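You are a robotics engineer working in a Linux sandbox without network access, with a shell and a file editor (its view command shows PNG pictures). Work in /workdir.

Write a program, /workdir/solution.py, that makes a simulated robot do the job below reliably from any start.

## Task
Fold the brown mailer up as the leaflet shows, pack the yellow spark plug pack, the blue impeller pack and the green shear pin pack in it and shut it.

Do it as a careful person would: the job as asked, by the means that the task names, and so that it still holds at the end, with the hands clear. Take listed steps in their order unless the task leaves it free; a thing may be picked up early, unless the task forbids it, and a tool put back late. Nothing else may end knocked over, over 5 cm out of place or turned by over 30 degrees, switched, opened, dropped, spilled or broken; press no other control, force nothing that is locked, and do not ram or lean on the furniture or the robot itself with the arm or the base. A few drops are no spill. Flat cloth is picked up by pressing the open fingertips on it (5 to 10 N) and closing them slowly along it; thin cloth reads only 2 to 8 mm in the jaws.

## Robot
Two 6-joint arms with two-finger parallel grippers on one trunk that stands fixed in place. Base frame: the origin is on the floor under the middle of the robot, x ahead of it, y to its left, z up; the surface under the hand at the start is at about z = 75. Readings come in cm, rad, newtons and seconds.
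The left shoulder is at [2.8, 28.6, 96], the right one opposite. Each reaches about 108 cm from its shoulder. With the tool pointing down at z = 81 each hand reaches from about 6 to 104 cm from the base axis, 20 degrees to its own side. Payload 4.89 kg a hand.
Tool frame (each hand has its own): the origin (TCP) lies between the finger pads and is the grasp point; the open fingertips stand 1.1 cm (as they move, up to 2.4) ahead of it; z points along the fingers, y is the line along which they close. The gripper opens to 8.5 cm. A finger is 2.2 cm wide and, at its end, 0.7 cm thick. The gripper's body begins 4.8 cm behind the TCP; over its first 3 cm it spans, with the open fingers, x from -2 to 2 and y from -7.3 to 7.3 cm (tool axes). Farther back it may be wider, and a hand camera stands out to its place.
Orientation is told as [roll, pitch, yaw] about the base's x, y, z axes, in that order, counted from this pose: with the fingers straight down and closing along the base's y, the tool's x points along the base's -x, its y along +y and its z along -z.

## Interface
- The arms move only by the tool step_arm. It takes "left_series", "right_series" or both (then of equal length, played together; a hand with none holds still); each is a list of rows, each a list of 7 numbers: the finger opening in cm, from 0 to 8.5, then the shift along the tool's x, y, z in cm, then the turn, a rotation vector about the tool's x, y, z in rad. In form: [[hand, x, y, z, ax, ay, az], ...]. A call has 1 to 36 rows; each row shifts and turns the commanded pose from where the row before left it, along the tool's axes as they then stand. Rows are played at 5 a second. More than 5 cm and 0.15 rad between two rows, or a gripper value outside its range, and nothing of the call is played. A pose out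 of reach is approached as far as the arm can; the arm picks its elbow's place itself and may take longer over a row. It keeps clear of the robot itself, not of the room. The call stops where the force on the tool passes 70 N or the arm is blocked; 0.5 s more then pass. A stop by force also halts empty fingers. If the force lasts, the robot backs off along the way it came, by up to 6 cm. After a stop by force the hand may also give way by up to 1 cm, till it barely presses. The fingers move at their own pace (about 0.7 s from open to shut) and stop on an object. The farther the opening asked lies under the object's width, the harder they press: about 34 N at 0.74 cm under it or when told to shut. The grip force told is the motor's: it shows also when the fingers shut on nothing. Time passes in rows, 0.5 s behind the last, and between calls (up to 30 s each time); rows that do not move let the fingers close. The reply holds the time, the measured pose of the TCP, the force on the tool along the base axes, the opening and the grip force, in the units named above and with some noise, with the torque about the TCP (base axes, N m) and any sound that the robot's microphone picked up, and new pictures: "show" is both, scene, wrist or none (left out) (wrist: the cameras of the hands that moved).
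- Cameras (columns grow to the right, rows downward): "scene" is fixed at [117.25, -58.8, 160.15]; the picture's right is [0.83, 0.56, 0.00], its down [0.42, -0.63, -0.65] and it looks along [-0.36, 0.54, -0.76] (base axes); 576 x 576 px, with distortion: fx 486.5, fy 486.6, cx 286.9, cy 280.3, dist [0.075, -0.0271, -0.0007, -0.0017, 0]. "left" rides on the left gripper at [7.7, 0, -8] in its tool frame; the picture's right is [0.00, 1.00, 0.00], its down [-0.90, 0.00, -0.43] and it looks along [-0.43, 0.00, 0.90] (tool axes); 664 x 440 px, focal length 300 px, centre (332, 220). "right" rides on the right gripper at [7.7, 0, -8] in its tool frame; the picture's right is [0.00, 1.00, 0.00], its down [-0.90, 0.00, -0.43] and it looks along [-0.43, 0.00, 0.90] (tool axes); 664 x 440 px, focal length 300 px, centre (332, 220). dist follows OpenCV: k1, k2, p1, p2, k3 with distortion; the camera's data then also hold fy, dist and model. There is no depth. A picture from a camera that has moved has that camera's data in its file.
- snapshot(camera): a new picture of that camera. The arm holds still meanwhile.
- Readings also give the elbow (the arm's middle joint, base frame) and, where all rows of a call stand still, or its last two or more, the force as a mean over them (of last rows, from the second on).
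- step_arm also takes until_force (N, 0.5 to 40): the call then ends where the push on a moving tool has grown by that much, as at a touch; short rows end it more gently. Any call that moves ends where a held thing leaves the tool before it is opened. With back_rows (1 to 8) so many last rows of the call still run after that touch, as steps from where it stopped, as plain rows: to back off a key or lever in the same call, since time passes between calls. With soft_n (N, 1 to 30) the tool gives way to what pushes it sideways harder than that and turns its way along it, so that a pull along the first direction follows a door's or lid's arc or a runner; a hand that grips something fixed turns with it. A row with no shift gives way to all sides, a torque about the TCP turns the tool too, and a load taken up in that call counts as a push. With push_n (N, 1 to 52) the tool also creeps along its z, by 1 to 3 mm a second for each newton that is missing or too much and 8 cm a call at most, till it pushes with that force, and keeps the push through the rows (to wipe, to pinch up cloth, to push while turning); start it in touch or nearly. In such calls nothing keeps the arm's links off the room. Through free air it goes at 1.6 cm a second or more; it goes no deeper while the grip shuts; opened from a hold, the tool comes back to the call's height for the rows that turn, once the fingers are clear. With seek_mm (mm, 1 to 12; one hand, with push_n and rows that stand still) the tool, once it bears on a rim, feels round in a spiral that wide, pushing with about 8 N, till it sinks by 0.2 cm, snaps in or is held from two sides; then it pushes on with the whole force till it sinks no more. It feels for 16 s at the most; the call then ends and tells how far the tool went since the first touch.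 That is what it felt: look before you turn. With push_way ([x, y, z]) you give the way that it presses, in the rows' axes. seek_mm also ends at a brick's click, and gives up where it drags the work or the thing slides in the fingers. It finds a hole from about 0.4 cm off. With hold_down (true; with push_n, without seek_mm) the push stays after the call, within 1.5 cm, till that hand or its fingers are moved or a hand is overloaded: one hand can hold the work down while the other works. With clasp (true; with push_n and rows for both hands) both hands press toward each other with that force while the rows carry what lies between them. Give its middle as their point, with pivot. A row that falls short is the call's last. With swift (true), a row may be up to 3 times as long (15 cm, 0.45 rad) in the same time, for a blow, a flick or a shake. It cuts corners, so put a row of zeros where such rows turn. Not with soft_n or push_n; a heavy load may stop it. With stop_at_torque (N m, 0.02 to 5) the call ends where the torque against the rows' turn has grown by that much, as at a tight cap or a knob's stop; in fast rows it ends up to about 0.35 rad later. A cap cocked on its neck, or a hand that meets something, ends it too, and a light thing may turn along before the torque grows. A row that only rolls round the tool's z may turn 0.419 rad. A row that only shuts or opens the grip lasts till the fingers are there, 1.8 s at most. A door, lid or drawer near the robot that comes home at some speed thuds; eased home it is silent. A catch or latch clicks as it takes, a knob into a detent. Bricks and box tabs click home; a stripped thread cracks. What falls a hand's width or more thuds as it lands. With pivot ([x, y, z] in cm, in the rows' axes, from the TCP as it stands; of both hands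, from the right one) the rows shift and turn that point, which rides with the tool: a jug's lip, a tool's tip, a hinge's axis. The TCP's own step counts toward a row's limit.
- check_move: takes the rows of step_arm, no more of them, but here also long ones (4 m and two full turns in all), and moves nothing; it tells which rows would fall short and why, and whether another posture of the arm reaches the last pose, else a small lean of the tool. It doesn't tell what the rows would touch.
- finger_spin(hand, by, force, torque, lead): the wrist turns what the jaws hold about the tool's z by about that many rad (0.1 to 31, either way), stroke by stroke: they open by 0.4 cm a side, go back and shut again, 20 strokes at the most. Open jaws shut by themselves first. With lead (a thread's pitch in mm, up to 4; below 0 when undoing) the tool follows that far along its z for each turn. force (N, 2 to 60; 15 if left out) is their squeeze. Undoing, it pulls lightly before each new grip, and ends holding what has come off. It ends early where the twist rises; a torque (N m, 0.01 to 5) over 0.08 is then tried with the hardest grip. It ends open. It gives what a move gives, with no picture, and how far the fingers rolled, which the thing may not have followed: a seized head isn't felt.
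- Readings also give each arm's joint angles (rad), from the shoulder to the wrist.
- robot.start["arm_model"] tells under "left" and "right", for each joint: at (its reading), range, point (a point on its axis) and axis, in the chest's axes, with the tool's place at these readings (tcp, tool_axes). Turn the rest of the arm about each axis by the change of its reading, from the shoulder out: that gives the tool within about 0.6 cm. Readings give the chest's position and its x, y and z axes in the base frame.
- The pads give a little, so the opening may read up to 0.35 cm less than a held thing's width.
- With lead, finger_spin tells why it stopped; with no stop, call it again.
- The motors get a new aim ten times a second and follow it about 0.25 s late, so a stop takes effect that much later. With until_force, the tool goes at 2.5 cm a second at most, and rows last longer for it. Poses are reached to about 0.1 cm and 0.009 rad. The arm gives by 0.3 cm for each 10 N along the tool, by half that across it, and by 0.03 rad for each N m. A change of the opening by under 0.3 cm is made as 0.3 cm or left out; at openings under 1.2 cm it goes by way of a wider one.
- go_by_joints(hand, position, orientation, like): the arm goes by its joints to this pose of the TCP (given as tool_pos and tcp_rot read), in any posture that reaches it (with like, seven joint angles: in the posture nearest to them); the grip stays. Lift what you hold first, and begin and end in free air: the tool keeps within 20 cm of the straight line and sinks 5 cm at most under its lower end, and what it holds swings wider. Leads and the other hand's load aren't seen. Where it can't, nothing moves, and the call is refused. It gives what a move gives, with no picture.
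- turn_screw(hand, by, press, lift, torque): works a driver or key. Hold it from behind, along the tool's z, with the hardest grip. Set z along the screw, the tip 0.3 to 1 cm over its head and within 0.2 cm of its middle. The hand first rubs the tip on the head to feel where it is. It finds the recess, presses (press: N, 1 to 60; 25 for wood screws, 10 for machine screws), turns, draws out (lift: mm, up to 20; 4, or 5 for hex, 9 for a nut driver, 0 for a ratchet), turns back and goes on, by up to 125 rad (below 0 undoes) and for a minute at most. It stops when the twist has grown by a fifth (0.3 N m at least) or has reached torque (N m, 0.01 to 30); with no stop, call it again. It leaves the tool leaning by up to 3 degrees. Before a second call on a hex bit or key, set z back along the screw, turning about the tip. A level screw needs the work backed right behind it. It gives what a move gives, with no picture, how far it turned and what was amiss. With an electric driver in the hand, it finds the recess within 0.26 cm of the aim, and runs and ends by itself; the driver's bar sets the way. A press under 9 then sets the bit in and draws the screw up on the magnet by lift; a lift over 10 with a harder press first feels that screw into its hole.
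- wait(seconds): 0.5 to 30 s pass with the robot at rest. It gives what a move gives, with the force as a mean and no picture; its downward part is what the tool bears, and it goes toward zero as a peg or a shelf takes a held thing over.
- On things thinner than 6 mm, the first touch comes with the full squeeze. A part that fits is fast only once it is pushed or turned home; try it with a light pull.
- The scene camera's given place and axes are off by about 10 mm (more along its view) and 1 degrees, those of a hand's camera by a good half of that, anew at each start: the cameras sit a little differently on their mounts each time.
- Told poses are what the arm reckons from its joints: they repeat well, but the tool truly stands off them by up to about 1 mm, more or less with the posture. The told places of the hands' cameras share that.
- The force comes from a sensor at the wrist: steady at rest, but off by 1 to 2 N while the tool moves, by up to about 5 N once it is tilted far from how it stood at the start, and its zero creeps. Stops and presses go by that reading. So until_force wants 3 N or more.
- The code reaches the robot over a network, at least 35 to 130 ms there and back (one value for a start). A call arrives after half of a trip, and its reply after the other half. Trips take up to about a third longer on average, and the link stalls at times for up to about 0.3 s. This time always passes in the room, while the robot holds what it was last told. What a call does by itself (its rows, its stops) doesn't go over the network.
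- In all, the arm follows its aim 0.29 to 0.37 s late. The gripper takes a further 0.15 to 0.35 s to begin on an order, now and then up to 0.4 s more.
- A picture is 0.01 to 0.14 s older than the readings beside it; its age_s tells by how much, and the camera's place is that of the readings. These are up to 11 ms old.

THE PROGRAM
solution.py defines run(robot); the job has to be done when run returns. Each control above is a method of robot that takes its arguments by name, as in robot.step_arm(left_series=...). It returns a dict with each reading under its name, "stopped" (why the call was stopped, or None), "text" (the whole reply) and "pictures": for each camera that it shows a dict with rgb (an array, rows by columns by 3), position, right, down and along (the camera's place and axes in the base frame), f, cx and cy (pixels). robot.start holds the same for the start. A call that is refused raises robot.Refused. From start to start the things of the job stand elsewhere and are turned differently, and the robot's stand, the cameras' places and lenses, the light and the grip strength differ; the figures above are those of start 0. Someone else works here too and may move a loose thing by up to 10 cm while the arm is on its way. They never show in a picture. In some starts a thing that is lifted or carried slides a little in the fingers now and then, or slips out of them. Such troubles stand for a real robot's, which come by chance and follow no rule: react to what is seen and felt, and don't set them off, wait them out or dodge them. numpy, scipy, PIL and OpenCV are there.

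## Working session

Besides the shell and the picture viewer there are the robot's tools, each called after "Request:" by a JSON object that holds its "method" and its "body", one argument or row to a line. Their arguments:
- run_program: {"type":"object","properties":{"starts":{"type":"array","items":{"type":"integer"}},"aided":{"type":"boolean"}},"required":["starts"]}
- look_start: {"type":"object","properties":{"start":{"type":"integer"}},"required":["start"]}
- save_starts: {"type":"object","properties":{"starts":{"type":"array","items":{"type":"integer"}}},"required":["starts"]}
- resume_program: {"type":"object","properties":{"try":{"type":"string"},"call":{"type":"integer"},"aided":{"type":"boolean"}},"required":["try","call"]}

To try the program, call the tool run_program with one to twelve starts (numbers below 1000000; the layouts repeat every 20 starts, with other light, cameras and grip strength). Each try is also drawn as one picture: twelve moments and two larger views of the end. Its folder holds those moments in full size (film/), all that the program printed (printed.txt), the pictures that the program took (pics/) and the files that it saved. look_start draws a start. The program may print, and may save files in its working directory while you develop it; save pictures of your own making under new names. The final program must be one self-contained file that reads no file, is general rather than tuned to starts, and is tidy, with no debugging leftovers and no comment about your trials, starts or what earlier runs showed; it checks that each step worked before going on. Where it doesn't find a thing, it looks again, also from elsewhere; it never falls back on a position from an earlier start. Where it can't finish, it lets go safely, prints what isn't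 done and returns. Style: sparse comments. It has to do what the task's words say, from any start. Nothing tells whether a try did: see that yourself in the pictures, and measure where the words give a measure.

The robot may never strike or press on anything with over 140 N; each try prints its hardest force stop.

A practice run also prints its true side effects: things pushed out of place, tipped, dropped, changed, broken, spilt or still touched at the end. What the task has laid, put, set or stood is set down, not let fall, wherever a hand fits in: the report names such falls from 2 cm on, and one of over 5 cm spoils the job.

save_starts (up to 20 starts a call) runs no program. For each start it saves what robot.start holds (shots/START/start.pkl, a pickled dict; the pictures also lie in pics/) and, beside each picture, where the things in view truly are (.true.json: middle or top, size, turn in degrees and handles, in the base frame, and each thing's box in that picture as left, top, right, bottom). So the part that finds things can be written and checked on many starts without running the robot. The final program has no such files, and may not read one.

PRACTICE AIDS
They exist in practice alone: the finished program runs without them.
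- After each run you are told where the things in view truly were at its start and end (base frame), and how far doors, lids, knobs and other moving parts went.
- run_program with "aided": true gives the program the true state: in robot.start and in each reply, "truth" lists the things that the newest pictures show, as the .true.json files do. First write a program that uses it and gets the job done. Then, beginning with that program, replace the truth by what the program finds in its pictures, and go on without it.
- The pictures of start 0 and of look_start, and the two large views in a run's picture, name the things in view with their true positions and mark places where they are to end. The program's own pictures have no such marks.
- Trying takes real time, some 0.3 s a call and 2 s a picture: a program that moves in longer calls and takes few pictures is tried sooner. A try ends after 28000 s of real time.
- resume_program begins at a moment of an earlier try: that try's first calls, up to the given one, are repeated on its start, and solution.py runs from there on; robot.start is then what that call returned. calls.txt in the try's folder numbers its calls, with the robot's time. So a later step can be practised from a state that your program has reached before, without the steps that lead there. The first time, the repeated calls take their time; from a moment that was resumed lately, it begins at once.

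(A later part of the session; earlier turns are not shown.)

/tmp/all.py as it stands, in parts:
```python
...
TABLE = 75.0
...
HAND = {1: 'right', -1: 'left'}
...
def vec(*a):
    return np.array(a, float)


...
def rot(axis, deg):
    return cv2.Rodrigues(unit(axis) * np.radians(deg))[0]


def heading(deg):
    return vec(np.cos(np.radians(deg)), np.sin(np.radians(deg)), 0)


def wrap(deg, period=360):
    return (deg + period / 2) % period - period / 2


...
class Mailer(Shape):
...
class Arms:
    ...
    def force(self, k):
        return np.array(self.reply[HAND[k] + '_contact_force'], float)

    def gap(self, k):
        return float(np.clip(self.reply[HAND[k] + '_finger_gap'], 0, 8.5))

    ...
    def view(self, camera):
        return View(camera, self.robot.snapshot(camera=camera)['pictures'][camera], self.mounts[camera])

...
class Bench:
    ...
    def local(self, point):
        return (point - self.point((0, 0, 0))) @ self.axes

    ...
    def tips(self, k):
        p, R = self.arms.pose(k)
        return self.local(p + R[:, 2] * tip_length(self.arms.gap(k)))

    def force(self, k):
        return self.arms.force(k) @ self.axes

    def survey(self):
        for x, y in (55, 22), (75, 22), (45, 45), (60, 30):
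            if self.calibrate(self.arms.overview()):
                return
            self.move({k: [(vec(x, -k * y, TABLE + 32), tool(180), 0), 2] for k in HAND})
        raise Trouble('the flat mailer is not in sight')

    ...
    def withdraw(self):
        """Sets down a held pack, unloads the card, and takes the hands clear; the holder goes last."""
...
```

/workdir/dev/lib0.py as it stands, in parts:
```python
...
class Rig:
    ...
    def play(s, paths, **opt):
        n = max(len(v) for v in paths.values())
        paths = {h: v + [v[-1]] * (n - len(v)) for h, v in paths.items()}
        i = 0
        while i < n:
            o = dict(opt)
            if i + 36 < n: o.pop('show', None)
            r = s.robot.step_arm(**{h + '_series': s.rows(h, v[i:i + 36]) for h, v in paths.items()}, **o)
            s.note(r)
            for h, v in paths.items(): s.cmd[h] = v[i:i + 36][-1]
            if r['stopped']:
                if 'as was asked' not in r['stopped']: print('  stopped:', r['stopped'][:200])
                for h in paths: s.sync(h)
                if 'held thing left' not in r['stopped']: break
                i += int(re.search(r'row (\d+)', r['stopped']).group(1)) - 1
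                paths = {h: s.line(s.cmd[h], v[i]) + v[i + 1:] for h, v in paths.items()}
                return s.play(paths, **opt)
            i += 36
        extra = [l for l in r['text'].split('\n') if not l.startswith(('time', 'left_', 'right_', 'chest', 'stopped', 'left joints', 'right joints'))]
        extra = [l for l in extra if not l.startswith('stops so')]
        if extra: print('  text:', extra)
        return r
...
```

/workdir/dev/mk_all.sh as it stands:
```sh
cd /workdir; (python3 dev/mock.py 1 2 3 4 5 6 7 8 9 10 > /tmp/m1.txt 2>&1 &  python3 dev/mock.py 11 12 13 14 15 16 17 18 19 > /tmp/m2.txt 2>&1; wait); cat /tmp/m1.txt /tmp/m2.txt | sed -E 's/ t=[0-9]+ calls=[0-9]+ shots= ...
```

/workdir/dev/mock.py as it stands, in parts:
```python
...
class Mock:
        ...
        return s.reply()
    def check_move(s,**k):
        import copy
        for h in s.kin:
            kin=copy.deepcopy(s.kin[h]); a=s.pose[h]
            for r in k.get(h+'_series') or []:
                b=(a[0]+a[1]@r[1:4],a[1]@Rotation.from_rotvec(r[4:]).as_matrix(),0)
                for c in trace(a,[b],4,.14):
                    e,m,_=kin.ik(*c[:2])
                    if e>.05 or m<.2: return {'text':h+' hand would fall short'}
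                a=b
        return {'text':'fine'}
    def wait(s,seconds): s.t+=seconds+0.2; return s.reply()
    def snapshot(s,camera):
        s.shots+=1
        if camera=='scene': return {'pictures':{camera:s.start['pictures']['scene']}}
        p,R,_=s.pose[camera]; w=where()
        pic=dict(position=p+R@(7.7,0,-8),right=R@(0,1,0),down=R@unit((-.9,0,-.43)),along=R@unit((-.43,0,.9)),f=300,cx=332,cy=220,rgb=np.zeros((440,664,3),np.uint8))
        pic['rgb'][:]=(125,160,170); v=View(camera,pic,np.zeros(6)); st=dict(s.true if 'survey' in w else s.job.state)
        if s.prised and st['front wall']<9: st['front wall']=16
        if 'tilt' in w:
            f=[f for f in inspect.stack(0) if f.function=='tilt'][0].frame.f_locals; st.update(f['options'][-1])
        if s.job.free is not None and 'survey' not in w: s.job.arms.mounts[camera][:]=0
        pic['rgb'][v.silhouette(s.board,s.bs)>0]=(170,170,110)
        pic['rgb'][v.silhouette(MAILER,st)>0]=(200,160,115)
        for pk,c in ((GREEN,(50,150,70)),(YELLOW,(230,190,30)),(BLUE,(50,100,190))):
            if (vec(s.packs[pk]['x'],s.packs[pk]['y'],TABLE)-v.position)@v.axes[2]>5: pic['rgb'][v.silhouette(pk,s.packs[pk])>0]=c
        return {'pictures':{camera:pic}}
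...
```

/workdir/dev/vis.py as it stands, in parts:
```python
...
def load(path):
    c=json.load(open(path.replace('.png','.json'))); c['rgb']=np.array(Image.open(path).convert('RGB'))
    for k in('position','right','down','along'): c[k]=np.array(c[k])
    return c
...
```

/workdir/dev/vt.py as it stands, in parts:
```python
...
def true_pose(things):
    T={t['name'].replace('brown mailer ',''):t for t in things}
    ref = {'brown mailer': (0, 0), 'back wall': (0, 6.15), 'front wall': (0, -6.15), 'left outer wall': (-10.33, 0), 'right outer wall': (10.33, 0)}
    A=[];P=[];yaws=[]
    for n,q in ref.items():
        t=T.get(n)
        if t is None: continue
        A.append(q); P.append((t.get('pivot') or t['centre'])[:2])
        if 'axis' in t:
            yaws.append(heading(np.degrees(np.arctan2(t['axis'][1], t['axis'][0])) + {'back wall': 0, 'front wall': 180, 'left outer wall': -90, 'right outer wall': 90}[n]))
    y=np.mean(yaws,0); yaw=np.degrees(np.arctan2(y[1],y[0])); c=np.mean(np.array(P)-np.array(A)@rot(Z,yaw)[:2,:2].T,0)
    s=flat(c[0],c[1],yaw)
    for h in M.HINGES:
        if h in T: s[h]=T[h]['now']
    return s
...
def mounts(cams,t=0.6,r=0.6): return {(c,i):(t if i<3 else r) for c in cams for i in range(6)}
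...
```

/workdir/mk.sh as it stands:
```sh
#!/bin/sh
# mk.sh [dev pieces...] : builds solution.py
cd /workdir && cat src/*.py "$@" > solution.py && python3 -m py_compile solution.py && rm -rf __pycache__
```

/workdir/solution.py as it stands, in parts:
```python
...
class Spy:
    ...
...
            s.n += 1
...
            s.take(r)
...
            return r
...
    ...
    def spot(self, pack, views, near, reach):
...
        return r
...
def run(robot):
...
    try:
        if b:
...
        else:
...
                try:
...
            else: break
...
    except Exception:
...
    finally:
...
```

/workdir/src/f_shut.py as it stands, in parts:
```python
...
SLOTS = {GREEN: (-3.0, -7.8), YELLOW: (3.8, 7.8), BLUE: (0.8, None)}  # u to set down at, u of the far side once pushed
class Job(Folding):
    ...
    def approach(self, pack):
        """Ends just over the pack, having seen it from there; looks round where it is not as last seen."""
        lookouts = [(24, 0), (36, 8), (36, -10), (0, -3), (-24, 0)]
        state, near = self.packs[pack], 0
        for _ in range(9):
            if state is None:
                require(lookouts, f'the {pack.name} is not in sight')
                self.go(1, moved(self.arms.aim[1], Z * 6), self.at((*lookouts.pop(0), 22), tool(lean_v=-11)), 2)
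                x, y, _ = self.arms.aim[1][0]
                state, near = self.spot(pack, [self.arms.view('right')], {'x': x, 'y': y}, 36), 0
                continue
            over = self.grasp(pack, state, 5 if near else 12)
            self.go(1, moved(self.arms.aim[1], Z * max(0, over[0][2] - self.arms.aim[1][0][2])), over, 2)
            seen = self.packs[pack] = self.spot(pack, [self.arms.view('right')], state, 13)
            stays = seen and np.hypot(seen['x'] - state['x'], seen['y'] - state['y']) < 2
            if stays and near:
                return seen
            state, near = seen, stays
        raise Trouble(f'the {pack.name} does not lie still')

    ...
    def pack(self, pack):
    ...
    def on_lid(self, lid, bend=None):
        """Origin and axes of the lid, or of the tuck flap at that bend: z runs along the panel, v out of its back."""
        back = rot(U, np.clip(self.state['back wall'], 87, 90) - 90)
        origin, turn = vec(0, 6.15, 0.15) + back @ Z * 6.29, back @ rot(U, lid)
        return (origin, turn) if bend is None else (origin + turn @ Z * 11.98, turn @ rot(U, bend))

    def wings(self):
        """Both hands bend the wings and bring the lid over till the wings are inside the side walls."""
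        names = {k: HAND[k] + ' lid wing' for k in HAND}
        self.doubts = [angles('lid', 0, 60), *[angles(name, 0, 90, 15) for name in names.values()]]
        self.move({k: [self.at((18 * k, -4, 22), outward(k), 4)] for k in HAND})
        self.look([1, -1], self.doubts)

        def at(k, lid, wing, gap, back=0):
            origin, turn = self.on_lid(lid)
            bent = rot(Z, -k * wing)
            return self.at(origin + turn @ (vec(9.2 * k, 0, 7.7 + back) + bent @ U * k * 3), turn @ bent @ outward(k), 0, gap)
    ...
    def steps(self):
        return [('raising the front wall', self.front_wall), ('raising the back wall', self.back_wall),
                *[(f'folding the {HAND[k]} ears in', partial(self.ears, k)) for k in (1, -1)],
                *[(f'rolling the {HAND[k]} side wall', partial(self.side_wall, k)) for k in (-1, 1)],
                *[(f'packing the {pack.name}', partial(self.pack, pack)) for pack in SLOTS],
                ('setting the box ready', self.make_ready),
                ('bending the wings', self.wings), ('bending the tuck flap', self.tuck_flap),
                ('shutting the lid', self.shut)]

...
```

```bash
cd /workdir && cat > dev/dbg.py <<'E'


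# ---- development only
import inspect, pickle, base64, time as _time
np.set_printoptions(precision=2, suppress=True, linewidth=220)
RESUME = None; LAST = None; TRIES = 2; FIX = True
LOG = []; FITS = []; LOOKS = []
_fit = fit
def fit(*a, **k):
    r = _fit(*a, **k); FITS.append((int(r[1]), round(float(r[2]), 2))); return r
def say(*a, loud=False):
    LOG.append(' '.join(map(str, a)))
    if loud: print(*a)
def short(n):
    return n.replace('left ', 'L').replace('right ', 'R').replace(' wall', '').replace('lid wing', 'wing').replace('tuck ', '').replace(' ear', 'E').replace('wall ', '')
class Spy:
    def __init__(s, robot, n=0):
        s.r, s.n, s.Refused, s.start, s.seen, s.truth, s.job, s.t = robot, n, robot.Refused, robot.start, {}, {}, None, 0
        s.take(robot.start); s.shown = {}
    def take(s, r):
        t = r.get('truth') or []; t = t['things'] if isinstance(t, dict) else t
        s.seen = {x['name'].replace('brown mailer ', ''): x for x in t}; s.truth.update(s.seen); s.t = r.get('time', s.t)
    def true(s, T=None):
        T = T or s.seen; A = []; P = []; Y = []
        for n, (q, d) in {'brown mailer': ((0, 0), 0), 'back wall': ((0, 6.15), 0), 'front wall': ((0, -6.15), 180), 'left outer wall': ((-10.33, 0), -90), 'right outer wall': ((10.33, 0), 90)}.items():
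            t = T.get(n)
            if t is None: continue
            A.append(q); P.append((t.get('pivot') or t['centre'])[:2])
            if 'axis' in t: Y.append(heading(np.degrees(np.arctan2(t['axis'][1], t['axis'][0])) + d))
        st = {h: T[h]['now'] for h in Mailer.HINGES if h in T}
        if Y:
            y = np.mean(Y, 0); yaw = np.degrees(np.arctan2(y[1], y[0])); c = np.mean(np.array(P) - np.array(A) @ rot(Z, yaw)[:2, :2].T, 0)
            st.update(x=c[0], y=c[1], yaw=yaw)
        return st
    def __getattr__(s, name):
        def call(**k):
            w = '>'.join(f.function for f in inspect.stack(0)[::-1] if f.function not in ('run', 'attempt', 'go', 'move', 'call', '<module>', '<listcomp>', 'view', 'both') and f.filename == __file__)
            s.n += 1
            try: r = getattr(s.r, name)(**k)
            except s.Refused as e:
                say(s.n, w, 'REFUSED', e, loud=True); raise
            if name == 'check_move':
                say(s.n, w, 'check', r['text'][:300]); return r
            s.take(r)
            if name == 'snapshot':
                s.views.append(dict(s.seen)); return r
            old, s.job.arms.reply = s.job.arms.reply, r; out = []
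            for h in HAND:
                F = s.job.force(h)
                if HAND[h] + '_series' in k or np.linalg.norm(F) > 4: out.append(f"{HAND[h][0].upper()}{s.job.tips(h)}F{np.round(F).astype(int)}g{s.job.arms.gap(h):.2f}".replace('  ', ' '))
            s.job.arms.reply = old; st = s.true(); ch = {h: v for h, v in st.items() if abs(v - s.shown.get(h, 0)) > (0.12 if h in 'xy' else 0.7 if h == 'yaw' else 1.4)}; s.shown.update(ch)
            ex = [l[:200] for l in r['text'].split('\n') if not l.startswith(('time', 'left_', 'right_', 'chest', 'stopped', 'stops so', 'left joints', 'right joints'))]
            say(s.n, f'{s.t:.0f}s', w, *out, '|', *[f'{short(h)}={v:.1f}' if h in ('x', 'y', 'yaw') else f'{short(h)}={v:.0f}' for h, v in ch.items()], (r['stopped'] or '')[:110], *ex)
            return r
        return call
    views = []
class Debug(Job):
    def look(self, hands, doubts=()):
        prior = dict(self.state); del FITS[:]; spy = self.robot; del spy.views[:]; failed = None; views = []; view = self.arms.view
        self.arms.view = lambda c: views.append(view(c)) or views[-1]
        try: super().look(hands, doubts)
        except Trouble as t: failed = t
        del self.arms.view
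        T = {}; [T.update(v) for v in spy.views]; st = spy.true(T) if T else {}
        err = {h: self.state[h] - v for h, v in st.items()}
        e = {short(h): round(float(v), 2 if h in 'xy' else 1) for h, v in err.items() if h in ('x', 'y', 'yaw') or abs(v) > 4}
        bad = failed or any(abs(v) > (0.5 if h in 'xy' else 2.5 if h == 'yaw' else 12 if any(h in o[0] for o in doubts) else 999) for h, v in err.items())
        say('   look', spy.n, 'BAD' if bad else '', failed or '', FITS, e, loud=bool(bad))
        LOOKS.append(dict(n=spy.n, hands=hands, doubts=doubts, prior=prior, true=st, got=dict(self.state), mounts={c: m.copy() for c, m in self.arms.mounts.items()}))
        if bad and FIX and 'x' in st: self.state.update(st)
        elif failed: raise failed
        return views
    def spot(self, pack, views, near, reach):
        del FITS[:]; r = super().spot(pack, views, near, reach); t = self.robot.seen.get(pack.name) or self.robot.truth.get(pack.name)
        say('   spot', self.robot.n, pack.name[:5], FITS, r and t and vec(r['x'] - t['centre'][0], r['y'] - t['centre'][1], r['z'] + TABLE - t['foot_top_z'][0], wrap(r['yaw'] - t['yaw'], 180)),
            t and ('true', self.local(np.array(t['centre'])), wrap(t['yaw'] - self.state['yaw'], 180).__round__(), t['tilt']))
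        return r
    def belief(self):
        return dict(state=self.state, doubts=self.doubts, packs={p.name: v for p, v in self.packs.items()}, free=self.free, place=self.place, holder=self.holder, mounts=self.arms.mounts, aim=self.arms.aim, n=self.robot.n)
def run(robot):
    b = RESUME and pickle.loads(base64.b64decode(RESUME)); spy = Spy(robot, b['n'] if b else 0); job = spy.job = Debug(spy); steps = job.steps(); B = {}
    try:
        if b:
            job.state, job.doubts, job.free, job.place, job.holder, job.arms.mounts, job.arms.aim = (b[k] for k in ('state', 'doubts', 'free', 'place', 'holder', 'mounts', 'aim'))
            job.packs = {p: b['packs'][p.name] for p in SLOTS}; first = b['step']
        else:
            job.survey(); first = 0; st = spy.true(spy.truth)
            say('survey', FITS[-3:], vec(*[job.state[k] - st.get(k, 0) for k in ('x', 'y', 'yaw')]), job.arms.mounts['left'], job.arms.mounts['right'], loud=True)
        steps = STEPS(job) if 'STEPS' in globals() else steps
        for i, (name, step) in list(enumerate(steps))[first:LAST]:
            B[i] = pickle.loads(pickle.dumps({**job.belief(), 'step': i})); say('==', i, name, 'after call', spy.n, f't={spy.t:.0f}', loud=True)
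            for tries in range(TRIES):
                try:
                    if tries: job.withdraw(); job.look([1, -1], job.doubts)
                    step(); break
                except (Trouble, robot.Refused) as t: say('TROUBLE', t, loud=True)
            else: break
        else: B[i + 1] = {**job.belief(), 'step': i + 1}
        say('end', {short(h): round(v, 1) for h, v in spy.true(spy.truth).items()}, loud=True)
    except Exception:
        import traceback; say(traceback.format_exc(), loud=True)
    finally:
        open('log.txt', 'w').write('\n'.join(LOG) + '\n'); pickle.dump((B, LOOKS), open('belief.pkl', 'wb'))
E
cat > dev/res.py <<'E'
import sys,pickle,base64,glob
d=glob.glob(f'/workdir/runs/{sys.argv[1]}*')[0]; b=pickle.load(open(d+'/belief.pkl','rb'))[0][int(sys.argv[2])]
open('/workdir/dev/opt.py','w').write(f"RESUME = {base64.b64encode(pickle.dumps(b))!r}\n"+''.join(a+'\n' for a in sys.argv[3:])); print(d,'call',b['n'])
E
./mk.sh dev/dbg.py && echo ok
```

```text
ok
```

```bash
cd /workdir && sed -i 's/(170,170,110)/(205,170,120)/' dev/mock.py && sed -i 's/lookouts = \[(24, 0), (36, 8), (36, -10), (0, -3), (-24, 0)\]/lookouts = [(24, 0), (38, 8), (38, -10), (4, -3)]/' src/f_shut.py && sh dev/mk_all.sh | head -32; ./mk.sh dev/dbg.py
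```

```text
1 start [  53    9 -121] fold [ 52  18 -89] shut [  62   15 -106]
2 start [ 46   17 -73] fold [ 52  20 -89] shut [  62   15 -106]
3 start [ 52  18 -89] fold [ 52  18 -89] shut [  62   15 -106]
4 start [  47   10 -116] fold [ 52  18 -89] shut [  62   16.   -106]
5 start [ 53    8 -66 ] fold [ 52  18 -89] shut [  62   15 -106]
6 start [ 57  31 -63] fold [ 52  38 -89]   
!! pack:946 right err 20 margin 0 dq 0 q [0 1 0 1 1 0] p [50 41 86 ] shut [  62   28 -106]
7 start [ 47  26 -92] fold [ 52  30 -89] shut [  62   16.   -106]
8 start [  52    30 -103] fold [ 52  29 -89] shut [  62   22.   -106]   
TROUBLE shutting the lid the lid does not stay shut ['shut:1073', 'require:461']
9 start [ 45  22 -76] fold [ 52  27 -89] shut [  62   15 -106]
10 start [ 51  18 -93] fold [ 52  18 -89] shut [  62   16.   -106]
11 start [  50   16 -108] fold [ 52  18 -89] shut [  62   16.   -106]
12 start [ 51  23 -43] fold [ 52  28 -89] shut [  62   15 -106]
13 start [ 52  14 -62] fold [ 52  22 -90.  ] shut [  62   15 -106]   
TROUBLE shutting the lid the lid does not stay shut ['shut:1073', 'require:461']
14 start [ 53  14 -68] fold [ 52  18 -89] shut [  62   16.   -106]
15 start [  51     4 -126 ] fold [ 52  18 -90.  ] shut [  62   16.   -106]
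16 start [ 53  10.   -65] fold [ 52  18 -89] shut [  62   15 -106]
17 start [ 54   6 -53 ] fold [ 52  18 -89] shut [  62   16.   -106]
18 start [  47   20 -105] fold [ 52  25 -89] shut [  62   15 -106]
19 start [ 46   17 -51] fold [ 52  24 -89] shut [  62   15 -106] 
```

Request:
{"method": "run_program", "body": {
  "starts": [3],
  "aided": true
}}

```text
start 3: the program ran to its end; ended at 394 s after 205 calls; force stops 1, the hardest at 70 N; side effects: none; picture: runs/045_start3/film.png
truly, at the start (base frame, cm): brown mailer middle [52.9, 18.7, 75.1], turned -90.0 degrees; yellow spark plug pack middle [45.0, -23.7, 77.1], turned 94.0 degrees; brown mailer inside top [53.3, 18.7, 75.3], turned -90.0 degrees; blue impeller pack middle [51.9, -23.2, 77.2], turned 94.0 degrees; green shear pin pack middle [59.9, -22.6, 76.9], turned 94.0 degrees; brown mailer back wall middle [62.2, 18.7, 75.1], turned to -0.0 degrees (shut 90.0, open 0.0); brown mailer right outer wall middle [53.0, 5.2, 75.1], turned to 0.0 degrees (shut 90.0, open 0.0); brown mailer front wall middle [43.6, 18.6, 75.1], turned to 0.0 degrees (shut 90.0, open 0.0); brown mailer right back ear middle [62.2, 6.0, 75.1], turned to 0.0 degrees (shut 90.0, open 0.0); brown mailer right wall top middle [53.0, 1.7, 75.1], turned to 0.0 degrees (shut 90.0, open 0.0); brown mailer right front ear middle [43.8, 5.9, 75.1], turned to -0.0 degrees (shut 90.0, open 0.0); brown mailer left outer wall middle [52.8, 32.2, 75.1], turned to 0.0 degrees (shut 90.0, open 0.0); brown mailer right inner wall middle [53.1, -1.7, 75.1], turned to 0.0 degrees (shut 90.0, open 0.0); brown mailer lid middle [71.4, 18.8, 75.1], turned to 0.0 degrees (shut 90.0, open 0.0); brown mailer left back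 ear middle [62.0, 31.5, 75.1], turned to 0.0 degrees (shut 90.0, open 0.0); spares board middle [53.4, -23.1, 75.4], turned 94.0 degrees
truly, at the end (base frame, cm): brown mailer middle [49.9, 17.8, 75.1], turned -89.0 degrees; yellow spark plug pack middle [45.0, -23.7, 77.1], turned 94.0 degrees; brown mailer inside top [50.3, 17.8, 75.3], turned -89.0 degrees; blue impeller pack middle [51.9, -23.2, 77.2], turned 94.0 degrees; green shear pin pack middle [59.9, -22.6, 76.9], turned 94.0 degrees; brown mailer left lid wing middle [55.6, 29.4, 87.5], turned to 0.9 degrees (shut 90.0, open 0.0); brown mailer left wall top middle [49.8, 27.8, 81.5], turned to 79.1 degrees (shut 90.0, open 0.0); brown mailer left outer wall middle [49.8, 28.1, 78.3], turned to 89.7 degrees (shut 90.0, open 0.0); brown mailer left inner wall middle [49.8, 27.4, 78.5], turned to 100.2 degrees (shut 90.0, open 0.0); brown mailer right inner wall middle [50.2, -2.6, 75.4], turned to 1.1 degrees (shut 90.0, open 0.0); brown mailer right lid wing middle [55.9, 6.3, 87.5], turned to 1.2 degrees (shut 90.0, open 0.0); brown mailer tuck flap middle [55.6, 17.9, 96.2], turned to -0.0 degrees (shut 90.0, open 0.0); brown mailer lid middle [55.8, 17.9, 87.4], turned to 0.2 degrees (shut 90.0, open 0.0); brown mailer right wall top middle [50.2, 0.8, 75.2], turned to 1.1 degrees (shut 90.0, open 0.0); brown mailer right front ear middle [46.5, 7.7, 78.3], turned to 89.4 degrees (shut 90.0, open 0.0); brown mailer right outer wall middle [50.1, 4.3, 75.2], turned to 0.8 degrees (shut 90.0, open 0.0)
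truly, parts that move: brown mailer back wall turns from 90 (shut) to 0 (open) degrees: -0 at the start, -0.1 to 91.3 on the way, 91.2 at the end; brown mailer right outer wall turns from 90 (shut) to 0 (open) degrees: 0 at the start, 0 to 5.2 on the way, 0.8 at the end; brown mailer front wall turns from 90 (shut) to 0 (open) degrees: 0 at the start, 0 to 145 on the way, 87.3 at the end; brown mailer right back ear turns from 90 (shut) to 0 (open) degrees: 0 at the start, -34.6 to 148.9 on the way, 86.3 at the end; brown mailer right wall top turns from 90 (shut) to 0 (open) degrees: 0 at the start, 0 to 1.7 on the way, 1.1 at the end; brown mailer right front ear turns from 90 (shut) to 0 (open) degrees: -0 at the start, -24 to 153 on the way, 89.4 at the end; brown mailer left outer wall turns from 90 (shut) to 0 (open) degrees: 0 at the start, 0 to 90.4 on the way, 89.7 at the end; brown mailer right inner wall turns from 90 (shut) to 0 (open) degrees: 0 at the start, 0 to 1.2 on the way, 1.1 at the end
survey [(128, 0.9), (124, 0.9), (123, 0.87)] [-0.03  0.12 -0.19] [-0.07  0.29 -0.95  0.12 -0.22  0.04] [-0.14 -0.48  0.55 -0.24 -0.37  0.27]
== 0 raising the front wall after call 9 t=12
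== 1 raising the back wall after call 38 t=64
TROUBLE stopped in row 16 (left hand): the force on the tool passed its limit at 70 N (the readings are from after the stop); the commanded pose is now the measured one
== 2 folding the right ears in after call 104 t=182
== 3 folding the left ears in after call 122 t=227
== 4 rolling the left side wall after call 141 t=276
TROUBLE the tabs did not click
TROUBLE the tabs did not click
end {'front': 87.3, 'back': 91.2, 'lid': 0.2, 'flap': -0.0, 'RfrontE': 89.4, 'RbackE': 86.3, 'Rwing': 1.2, 'Router': 0.8, 'Rtop': 1.1, 'Rinner': 1.1, 'LfrontE': 89.5, 'LbackE': 89.6, 'Lwing': 0.9, 'Louter': 89.7, 'Ltop': 79.1, 'Linner': 100.2, 'x': np.float64(49.9), 'y': np.float64(17.8), 'yaw': np.float64(-89.4)}
```

```bash
cd /workdir && sed -n 1,125p runs/045_start3/log.txt | sed -E 's/\[ /[/g; s/ +/ /g; s/\. / /g; s/front_wall|back_wall/~/' | cut -c1-210
```

```text
1 4s survey>calibrate R[17 -3 25.]F[0 0 0]g0.00 L[-17.03 -3.03 24.99]F[0 0 -1]g0.00 | x=52.9 y=18.7 yaw=-89.4 
4 8s survey>calibrate R[16.05 4.01 22.02]F[0 -1 0]g0.00 L[-16.05 4.05 21.98]F[0 -1 0]g0.00 | 
7 12s survey>calibrate R[24 -2.04 14.06]F[0 0 0]g0.00 L[-24.01 -1.95 13.98]F[0 -1 0]g0.00 | 
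 spot 9 green [(230, 0.97), (229, 0.97), (226, 0.97), (66, 0.33)] [0.04 0.19 -0.01 0.58] ('true', array([41.42, 6.73, 1.9 ]), 4, 0)
 spot 9 yello [(146, 0.92), (0, 0.0), (0, 0.0), (0, 0.0)] [0.03 0.3 0.01 0.34] ('true', array([42.42, -8.17, 2.1 ]), 4, 0)
 spot 9 blue [(112, 0.84), (128, 0.9), (124, 0.9), (123, 0.87)] [0.03 0.28 -0.01 0.41] ('true', array([41.97, -1.27, 2.2 ]), 4, 0)
survey [(128, 0.9), (124, 0.9), (123, 0.87)] [-0.03 0.12 -0.19] [-0.07 0.29 -0.95 0.12 -0.22 0.04] [-0.14 -0.48 0.55 -0.24 -0.37 0.27]
== 0 raising the front wall after call 9 t=12
10 ~>reaches check every row is in reach
11 ~>reaches check left hand would fall short: row 2, 3 (row 2: the arm would meet the robot's body; short by 3.4 cm and 0.0 rad; another posture of the arm reaches the last pose)
12 16s ~ R[18.03 -12.01 17.99]F[0 0 0]g0.00 L[-1.93 1.99 12.12]F[-1 0 0]g0.00 | 
13 17s ~>look>look R[18.01 -12 17.99]F[0 0 0]g0.00 L[-1.97 2 12.13]F[0 0 0]g0.00 | 
 look 15 [(294, 0.97)] {'x': -0.03, 'y': 0.05, 'yaw': -0.2}
16 19s ~>press L[2.01 1.99 0.54]F[0 -1 0]g0.00 | 
17 21s ~>press L[2.01 2 0.36]F[-1 -3 18]g0.00 | 
18 22s ~>press L[2.01 1.99 0.36]F[3 3 22]g0.00 | 
19 23s ~ R[10 -12.07 18.05]F[0 0 0]g0.00 L[2.01 1.99 0.36]F[2 2 23]g0.00 | 
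20 24s ~>look>look R[10.01 -12.05 18.07]F[0 0 0]g0.00 L[2.01 1.99 0.36]F[2 2 22]g0.00 | 
 look 21 [(150, 0.89), (150, 0.89), (150, 0.89)] {'x': -0.08, 'y': 0.16, 'yaw': -0.2}
22 27s ~>prise R[2.96 -14.35 0.37]F[0 0 0]g0.00 L[2.12 2.03 0.36]F[1 2 23]g0.00 | 
23 28s ~>prise R[3 -14.39 -0.02]F[0 0 1]g0.00 L[2.12 2.03 0.36]F[0 2 23]g0.00 | 
24 29s ~>prise R[3 -14.38 -0.02]F[0 0 0]g0.00 L[2.12 2.03 0.36]F[1 2 23]g0.00 | 
25 30s ~>prise R[3.03 -13.51 -0 ]F[0 0 0]g0.00 L[2.12 2.03 0.36]F[0 2 23]g0.00 | 
26 32s ~>prise R[2.98 -13.45 0.01]F[0 -7 1]g0.00 L[2.12 2.02 0.36]F[1 2 22]g0.00 | 
27 33s ~>prise R[2.98 -13.45 0.02]F[1 -12 4]g0.00 L[2.12 2.03 0.36]F[1 2 22]g0.00 | 
28 37s ~>prise R[4.04 -15.01 5.58]F[0 0 0]g0.00 L[2.12 2.06 0.36]F[0 3 23]g0.00 | front=16 
29 39s ~ R[10.07 -12.04 18.04]F[0 0 0]g0.00 L[2.12 2.06 0.36]F[1 3 22]g0.00 | 
30 40s ~>look>look R[10.04 -12.05 18.03]F[0 0 0]g0.00 L[2.12 2.06 0.36]F[3 3 23]g0.00 | 
 look 31 [(152, 0.9), (151, 0.89), (151, 0.89)] {'x': -0.09, 'y': 0.15, 'yaw': -0.0}
32 46s ~ R[4.48 -2.12 3.36]F[3 -10 8]g0.00 L[2.11 2.04 0.36]F[3 4 22]g0.00 | front=143 RfrontE=-16 LfrontE=-16 
33 55s ~>wait R[4.45 -1.99 3.22]F[1 -7 5]g0.00 L[2.1 2.04 0.36]F[3 4 22]g0.00 | front=145 RfrontE=-24 LfrontE=-24 
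34 59s ~ R[9.98 -11.96 17.97]F[0 0 0]g0.00 L[2.09 2.03 0.36]F[2 3 23]g0.00 | front=86 RfrontE=-10 LfrontE=-10 
35 60s ~>look>look R[9.98 -11.96 17.98]F[0 0 0]g0.00 L[2.09 2.03 0.36]F[3 3 22]g0.00 | 
 look 36 [(140, 0.95), (140, 0.95), (140, 0.95)] {'x': 0.06, 'y': 0.13, 'yaw': -0.1}
37 62s ~>lift_off L[-4.95 1.55 11.43]F[0 -1 0]g0.00 | y=18.9 
38 64s ~ R[26.03 -4.06 19.92]F[0 0 0]g0.00 | 
== 1 raising the back wall after call 38 t=64
39 67s ~>grip L[-15.83 -6.53 13.34]F[0 -1 0]g3.99 | 
40 68s ~>grip>look>look L[-15.81 -6.53 13.35]F[0 -1 0]g3.99 | 
 look 41 [(215, 0.98)] {'x': -0.12, 'y': 0.08, 'yaw': -0.2}
42 70s ~>grip L[-6.71 -6.6 9.23]F[-1 -1 1]g3.99 | 
43 72s ~>grip>clasp L[-4.43 -6.45 2.67]F[0 0 0]g3.99 | 
44 73s ~>grip>clasp>set_gap L[-4.37 -6.45 2.51]F[0 -1 1]g0.28 | front=90 x=52.4 
45 74s ~>slide L[-4.4 -6.5 2.52]F[0 0 0]g0.28 | x=49.6 y=17.9 
46 76s ~ R[26.02 -4.04 19.99]F[0 0 0]g0.00 | 
47 77s ~>look>look R[26.02 -4.04 19.99]F[0 0 0]g0.00 | 
 look 48 [(170, 0.94)] {'x': -0.0, 'y': 0.08, 'yaw': 0.0}
49 79s ~>tilt L[-5.09 -6.05 4.98]F[0 -1 0]g0.28 | front=88 Louter=3 y=18.3 yaw=-90.3 
51 83s ~ R[5.92 26.25 0.91]F[1 1 0]g0.00 | x=49.8 
52 85s ~>lower L[-4.41 -6.03 2.55]F[-1 -1 0]g0.32 | front=96 back=2 Louter=1 y=18.0 yaw=-88.9 
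53 86s ~>release>set_gap L[-4.44 -6.02 2.66]F[-1 0 0]g3.46 | front=86 
54 87s ~>release L[-6.76 -6.07 9.29]F[0 -1 0]g3.46 | 
55 91s ~>press L[-3.85 -1.73 0.59]F[1 0 4]g0.94 | back=6 lid=4 y=18.4 yaw=-86.6 stopped in row 16 (left hand): the force on the tool passed its limit at 70 N (the readings are from after the
TROUBLE stopped in row 16 (left hand): the force on the tool passed its limit at 70 N (the readings are from after the stop); the commanded pose is now the measured one
56 95s withdraw R[12.55 26.19 20.6 ]F[0 1 0]g0.00 | back=0 lid=-0 
57 99s withdraw L[-7.77 -1.71 19.86]F[0 -1 0]g0.00 | 
58 101s withdraw R[26.05 -4.03 20.01]F[0 0 0]g0.00 L[-25.85 -4 20.08]F[0 -1 0]g0.00 | 
59 102s look>look R[26.03 -4 19.99]F[0 0 0]g0.00 L[-25.85 -4 20.08]F[0 -1 0]g0.00 | 
 look 61 [(364, 0.92), (366, 0.92), (362, 0.92)] {'x': 0.02, 'y': 0.05, 'yaw': -0.1}
62 106s ~>grip L[-15.96 -6.38 13.99]F[0 -1 0]g3.99 | 
63 106s ~>grip>look>look L[-15.97 -6.38 14 ]F[0 -1 0]g3.99 | 
 look 64 [(212, 0.95)] {'x': -0.12, 'y': 0.06, 'yaw': -0.1}
65 108s ~>grip L[-6.75 -6.44 9.87]F[-1 0 1]g3.99 | 
66 110s ~>grip>clasp L[-4.53 -6.22 3.39]F[0 0 0]g3.99 | 
67 111s ~>grip>clasp>set_gap L[-4.47 -6.21 3.24]F[0 0 1]g0.28 | front=90 x=49.5 
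68 112s ~>slide L[-4.41 -6.16 3.23]F[0 -1 0]g0.28 | x=50.0 y=17.9 yaw=-90.0 
69 113s ~ R[25.99 -3.98 20.01]F[0 0 0]g0.00 | 
70 114s ~>look>look R[25.99 -3.98 20.02]F[0 0 0]g0.00 | 
 look 71 [(165, 0.92)] {'x': -0.02, 'y': 0.08, 'yaw': -0.1}
72 116s ~>tilt L[-5.21 -6.19 5.68]F[0 -1 0]g0.28 | front=88 y=18.3 
74 117s ~>tilt>lower L[-5.12 -6.09 5.36]F[0 0 2]g0.28 | stopped in row 2 (left hand): the force on the tool changed by as much as was asked; the commanded pose now li
75 118s ~>tilt>lower>set_gap L[-5.3 -6.15 5.47]F[0 -1 0]g3.99 | front=86 
76 120s ~>tilt>lower>clasp L[-4.56 -6.21 3.5 ]F[0 -1 1]g3.99 | 
77 121s ~>tilt>lower>clasp>set_gap L[-4.5 -6.21 3.34]F[-1 -2 1]g0.28 | front=90 
78 122s ~>tilt>look>look R[25.94 -3.9 20.02]F[0 0 0]g0.00 | 
 look 79 [(175, 0.94)] {'x': -0.04, 'y': 0.1, 'yaw': -0.1}
80 124s ~>tilt L[-4.85 -6.13 5.81]F[0 0 0]g0.28 | front=88 Louter=3 x=49.9 y=18.5 
82 128s ~ R[5.92 26.2 0.82]F[1 1 0]g0.00 | 
83 130s ~>lower L[-4.13 -6.07 3.4 ]F[-1 0 0]g0.32 | front=96 back=2 Louter=1 x=50.0 y=18.4 
84 132s ~>release>set_gap L[-4.19 -6.08 3.4 ]F[0 -1 1]g3.46 | front=86 
85 133s ~>release L[-6.49 -6.15 9.98]F[0 0 0]g3.46 | yaw=-88.9 
86 137s ~>press L[-4.1 -1.57 0.48]F[0 -1 5]g0.00 | back=6 lid=4 y=18.7 yaw=-87.1 
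87 138s ~>press L[-4.1 -1.55 0.35]F[0 -1 19]g0.00 | 
88 139s ~>press L[-4.1 -1.55 0.34]F[1 -2 25]g0.00 | 
89 146s ~ R[6.19 24.66 5.32]F[0 1 0]g0.00 L[-4.12 -1.53 0.34]F[0 -1 24]g0.00 | back=28 lid=0 
90 148s ~>lift_off L[-8.99 -1.65 8.19]F[0 0 0]g0.00 | y=18.9 
91 151s ~ L[-19.37 -0.16 11.34]F[1 -1 1]g8.50 | 
92 152s ~>look>look L[-19.35 -0.16 11.33]F[0 0 0]g8.50 | 
 look 93 [(191, 0.96), (203, 0.96), (204, 0.96)] {'x': 0.0, 'y': -0.03, 'yaw': -0.3}
94 154s ~>press L[-19.46 -0.15 0.7 ]F[2 0 15]g8.50 | 
95 155s ~>press L[-19.46 -0.17 0.66]F[6 -1 38]g8.50 | 
96 157s ~>press L[-19.46 -0.17 0.65]F[3 -2 41]g8.50 | 
97 158s ~>look>look L[-19.46 -0.17 0.65]F[3 -2 41]g8.50 | 
 look 98 [(84, 0.98)] {'x': -0.02, 'y': 0.07, 'yaw': -0.1}
99 166s ~ R[8.16 0.97 4.61]F[-3 13 16]g0.00 L[-19.37 -0.12 0.65]F[3 -3 41]g8.50 | RbackE=-16 Rwing=2 LbackE=-16 x=49.7 
100 174s ~>wait R[8.15 0.68 4.17]F[0 5 7]g0.00 L[-19.37 -0.12 0.64]F[3 -2 41]g8.50 | RbackE=-35 LbackE=-35 
101 180s ~ R[25.92 -1.96 20.09]F[0 1 0]g0.00 L[-19.38 -0.13 0.64]F[3 -3 42]g8.50 | back=88 LbackE=-16 
102 181s ~>look>look R[25.92 -1.95 20.09]F[0 1 0]g0.00 L[-19.38 -0.13 0.64]F[3 -3 41]g8.50 | 
 look 103 [(203, 0.94), (225, 0.96), (227, 0.97)] {'x': 0.06, 'y': 0.25, 'yaw': -0.4}
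104 182s ~>lift_off L[-23.17 -0.5 8.4 ]F[0 -1 0]g8.50 | 
== 2 folding the right ears in after call 104 t=182
105 184s ears>grip L[-15.9 -6.4 12.73]F[0 -1 0]g3.99 | 
106 184s ears>grip>look>look L[-15.91 -6.37 12.71]F[-1 0 1]g3.99 | 
 look 107 [(180, 0.99)] {'x': -0.13, 'y': 0.06, 'yaw': -0.1}
108 186s ears>grip L[-6.63 -6.33 8.75]F[-1 0 1]g3.99 | y=19.0 
109 188s ears>grip>clasp L[-4.33 -6.15 2.31]F[0 -1 1]g3.99 | 
110 189s ears>grip>clasp>set_gap L[-4.28 -6.15 2.16]F[0 -1 1]g0.28 | front=90 x=49.6 
111 190s ears>slide L[-4.27 -6.16 2.13]F[-1 -1 0]g0.28 | back=86 x=50.0 y=18.0 yaw=-89.4 
112 192s ears>look>look R[25.02 -0.87 20.03]F[0 1 0]g0.00 | 
 look 113 [(196, 0.96)] {'x': -0.0, 'y': 0.26, 'yaw': -0.3}
114 198s ears>ear R[6.25 -2.79 1.72]F[1 2 0]g0.00 | back=84 RfrontE=153 RbackE=-16 
115 205s ears>ear>wait | 
116 208s ears>ear R[18.99 -0.02 5.97]F[0 1 0]g0.00 | RfrontE=90 
117 213s ears>ear R[6.28 2.64 1.74]F[1 -1 1]g0.00 | back=88 RbackE=149 
118 220s ears>ear>wait | back=83 RbackE=147 
119 223s ears>ear R[18.97 -0.08 6 ]F[0 1 0]g0.00 | RbackE=86 
120 226s ears R[16.95 -0.02 16.02]F[0 0 0]g0.00 | 
121 227s ears>look>look R[16.95 -0.01 16.03]F[0 0 0]g0.00 | 
 look 122 [(121, 0.96), (123, 0.96), (121, 0.95)] {'RbackE': 4.1, 'x': -0.2, 'y': 0.08, 'yaw': 0.2}
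== 3 folding the left ears in after call 122 t=227
123 229s ears>grip R[15.95 -6.32 14.02]F[0 0 0]g3.99 | 
124 230s ears>grip R[6.75 -6.36 9.98]F[0 0 0]g3.99 | 
125 232s ears>grip>clasp R[4.46 -6.18 3.45]F[0 0 0]g3.99 | 
126 234s ears>grip>clasp>set_gap R[4.42 -6.1 3.3 ]F[0 3 0]g0.32 | back=81 
127 235s ears>grip>release>set_gap L[-4.33 -5.89 2.25]F[0 -1 0]g3.46 | x=49.8 
```

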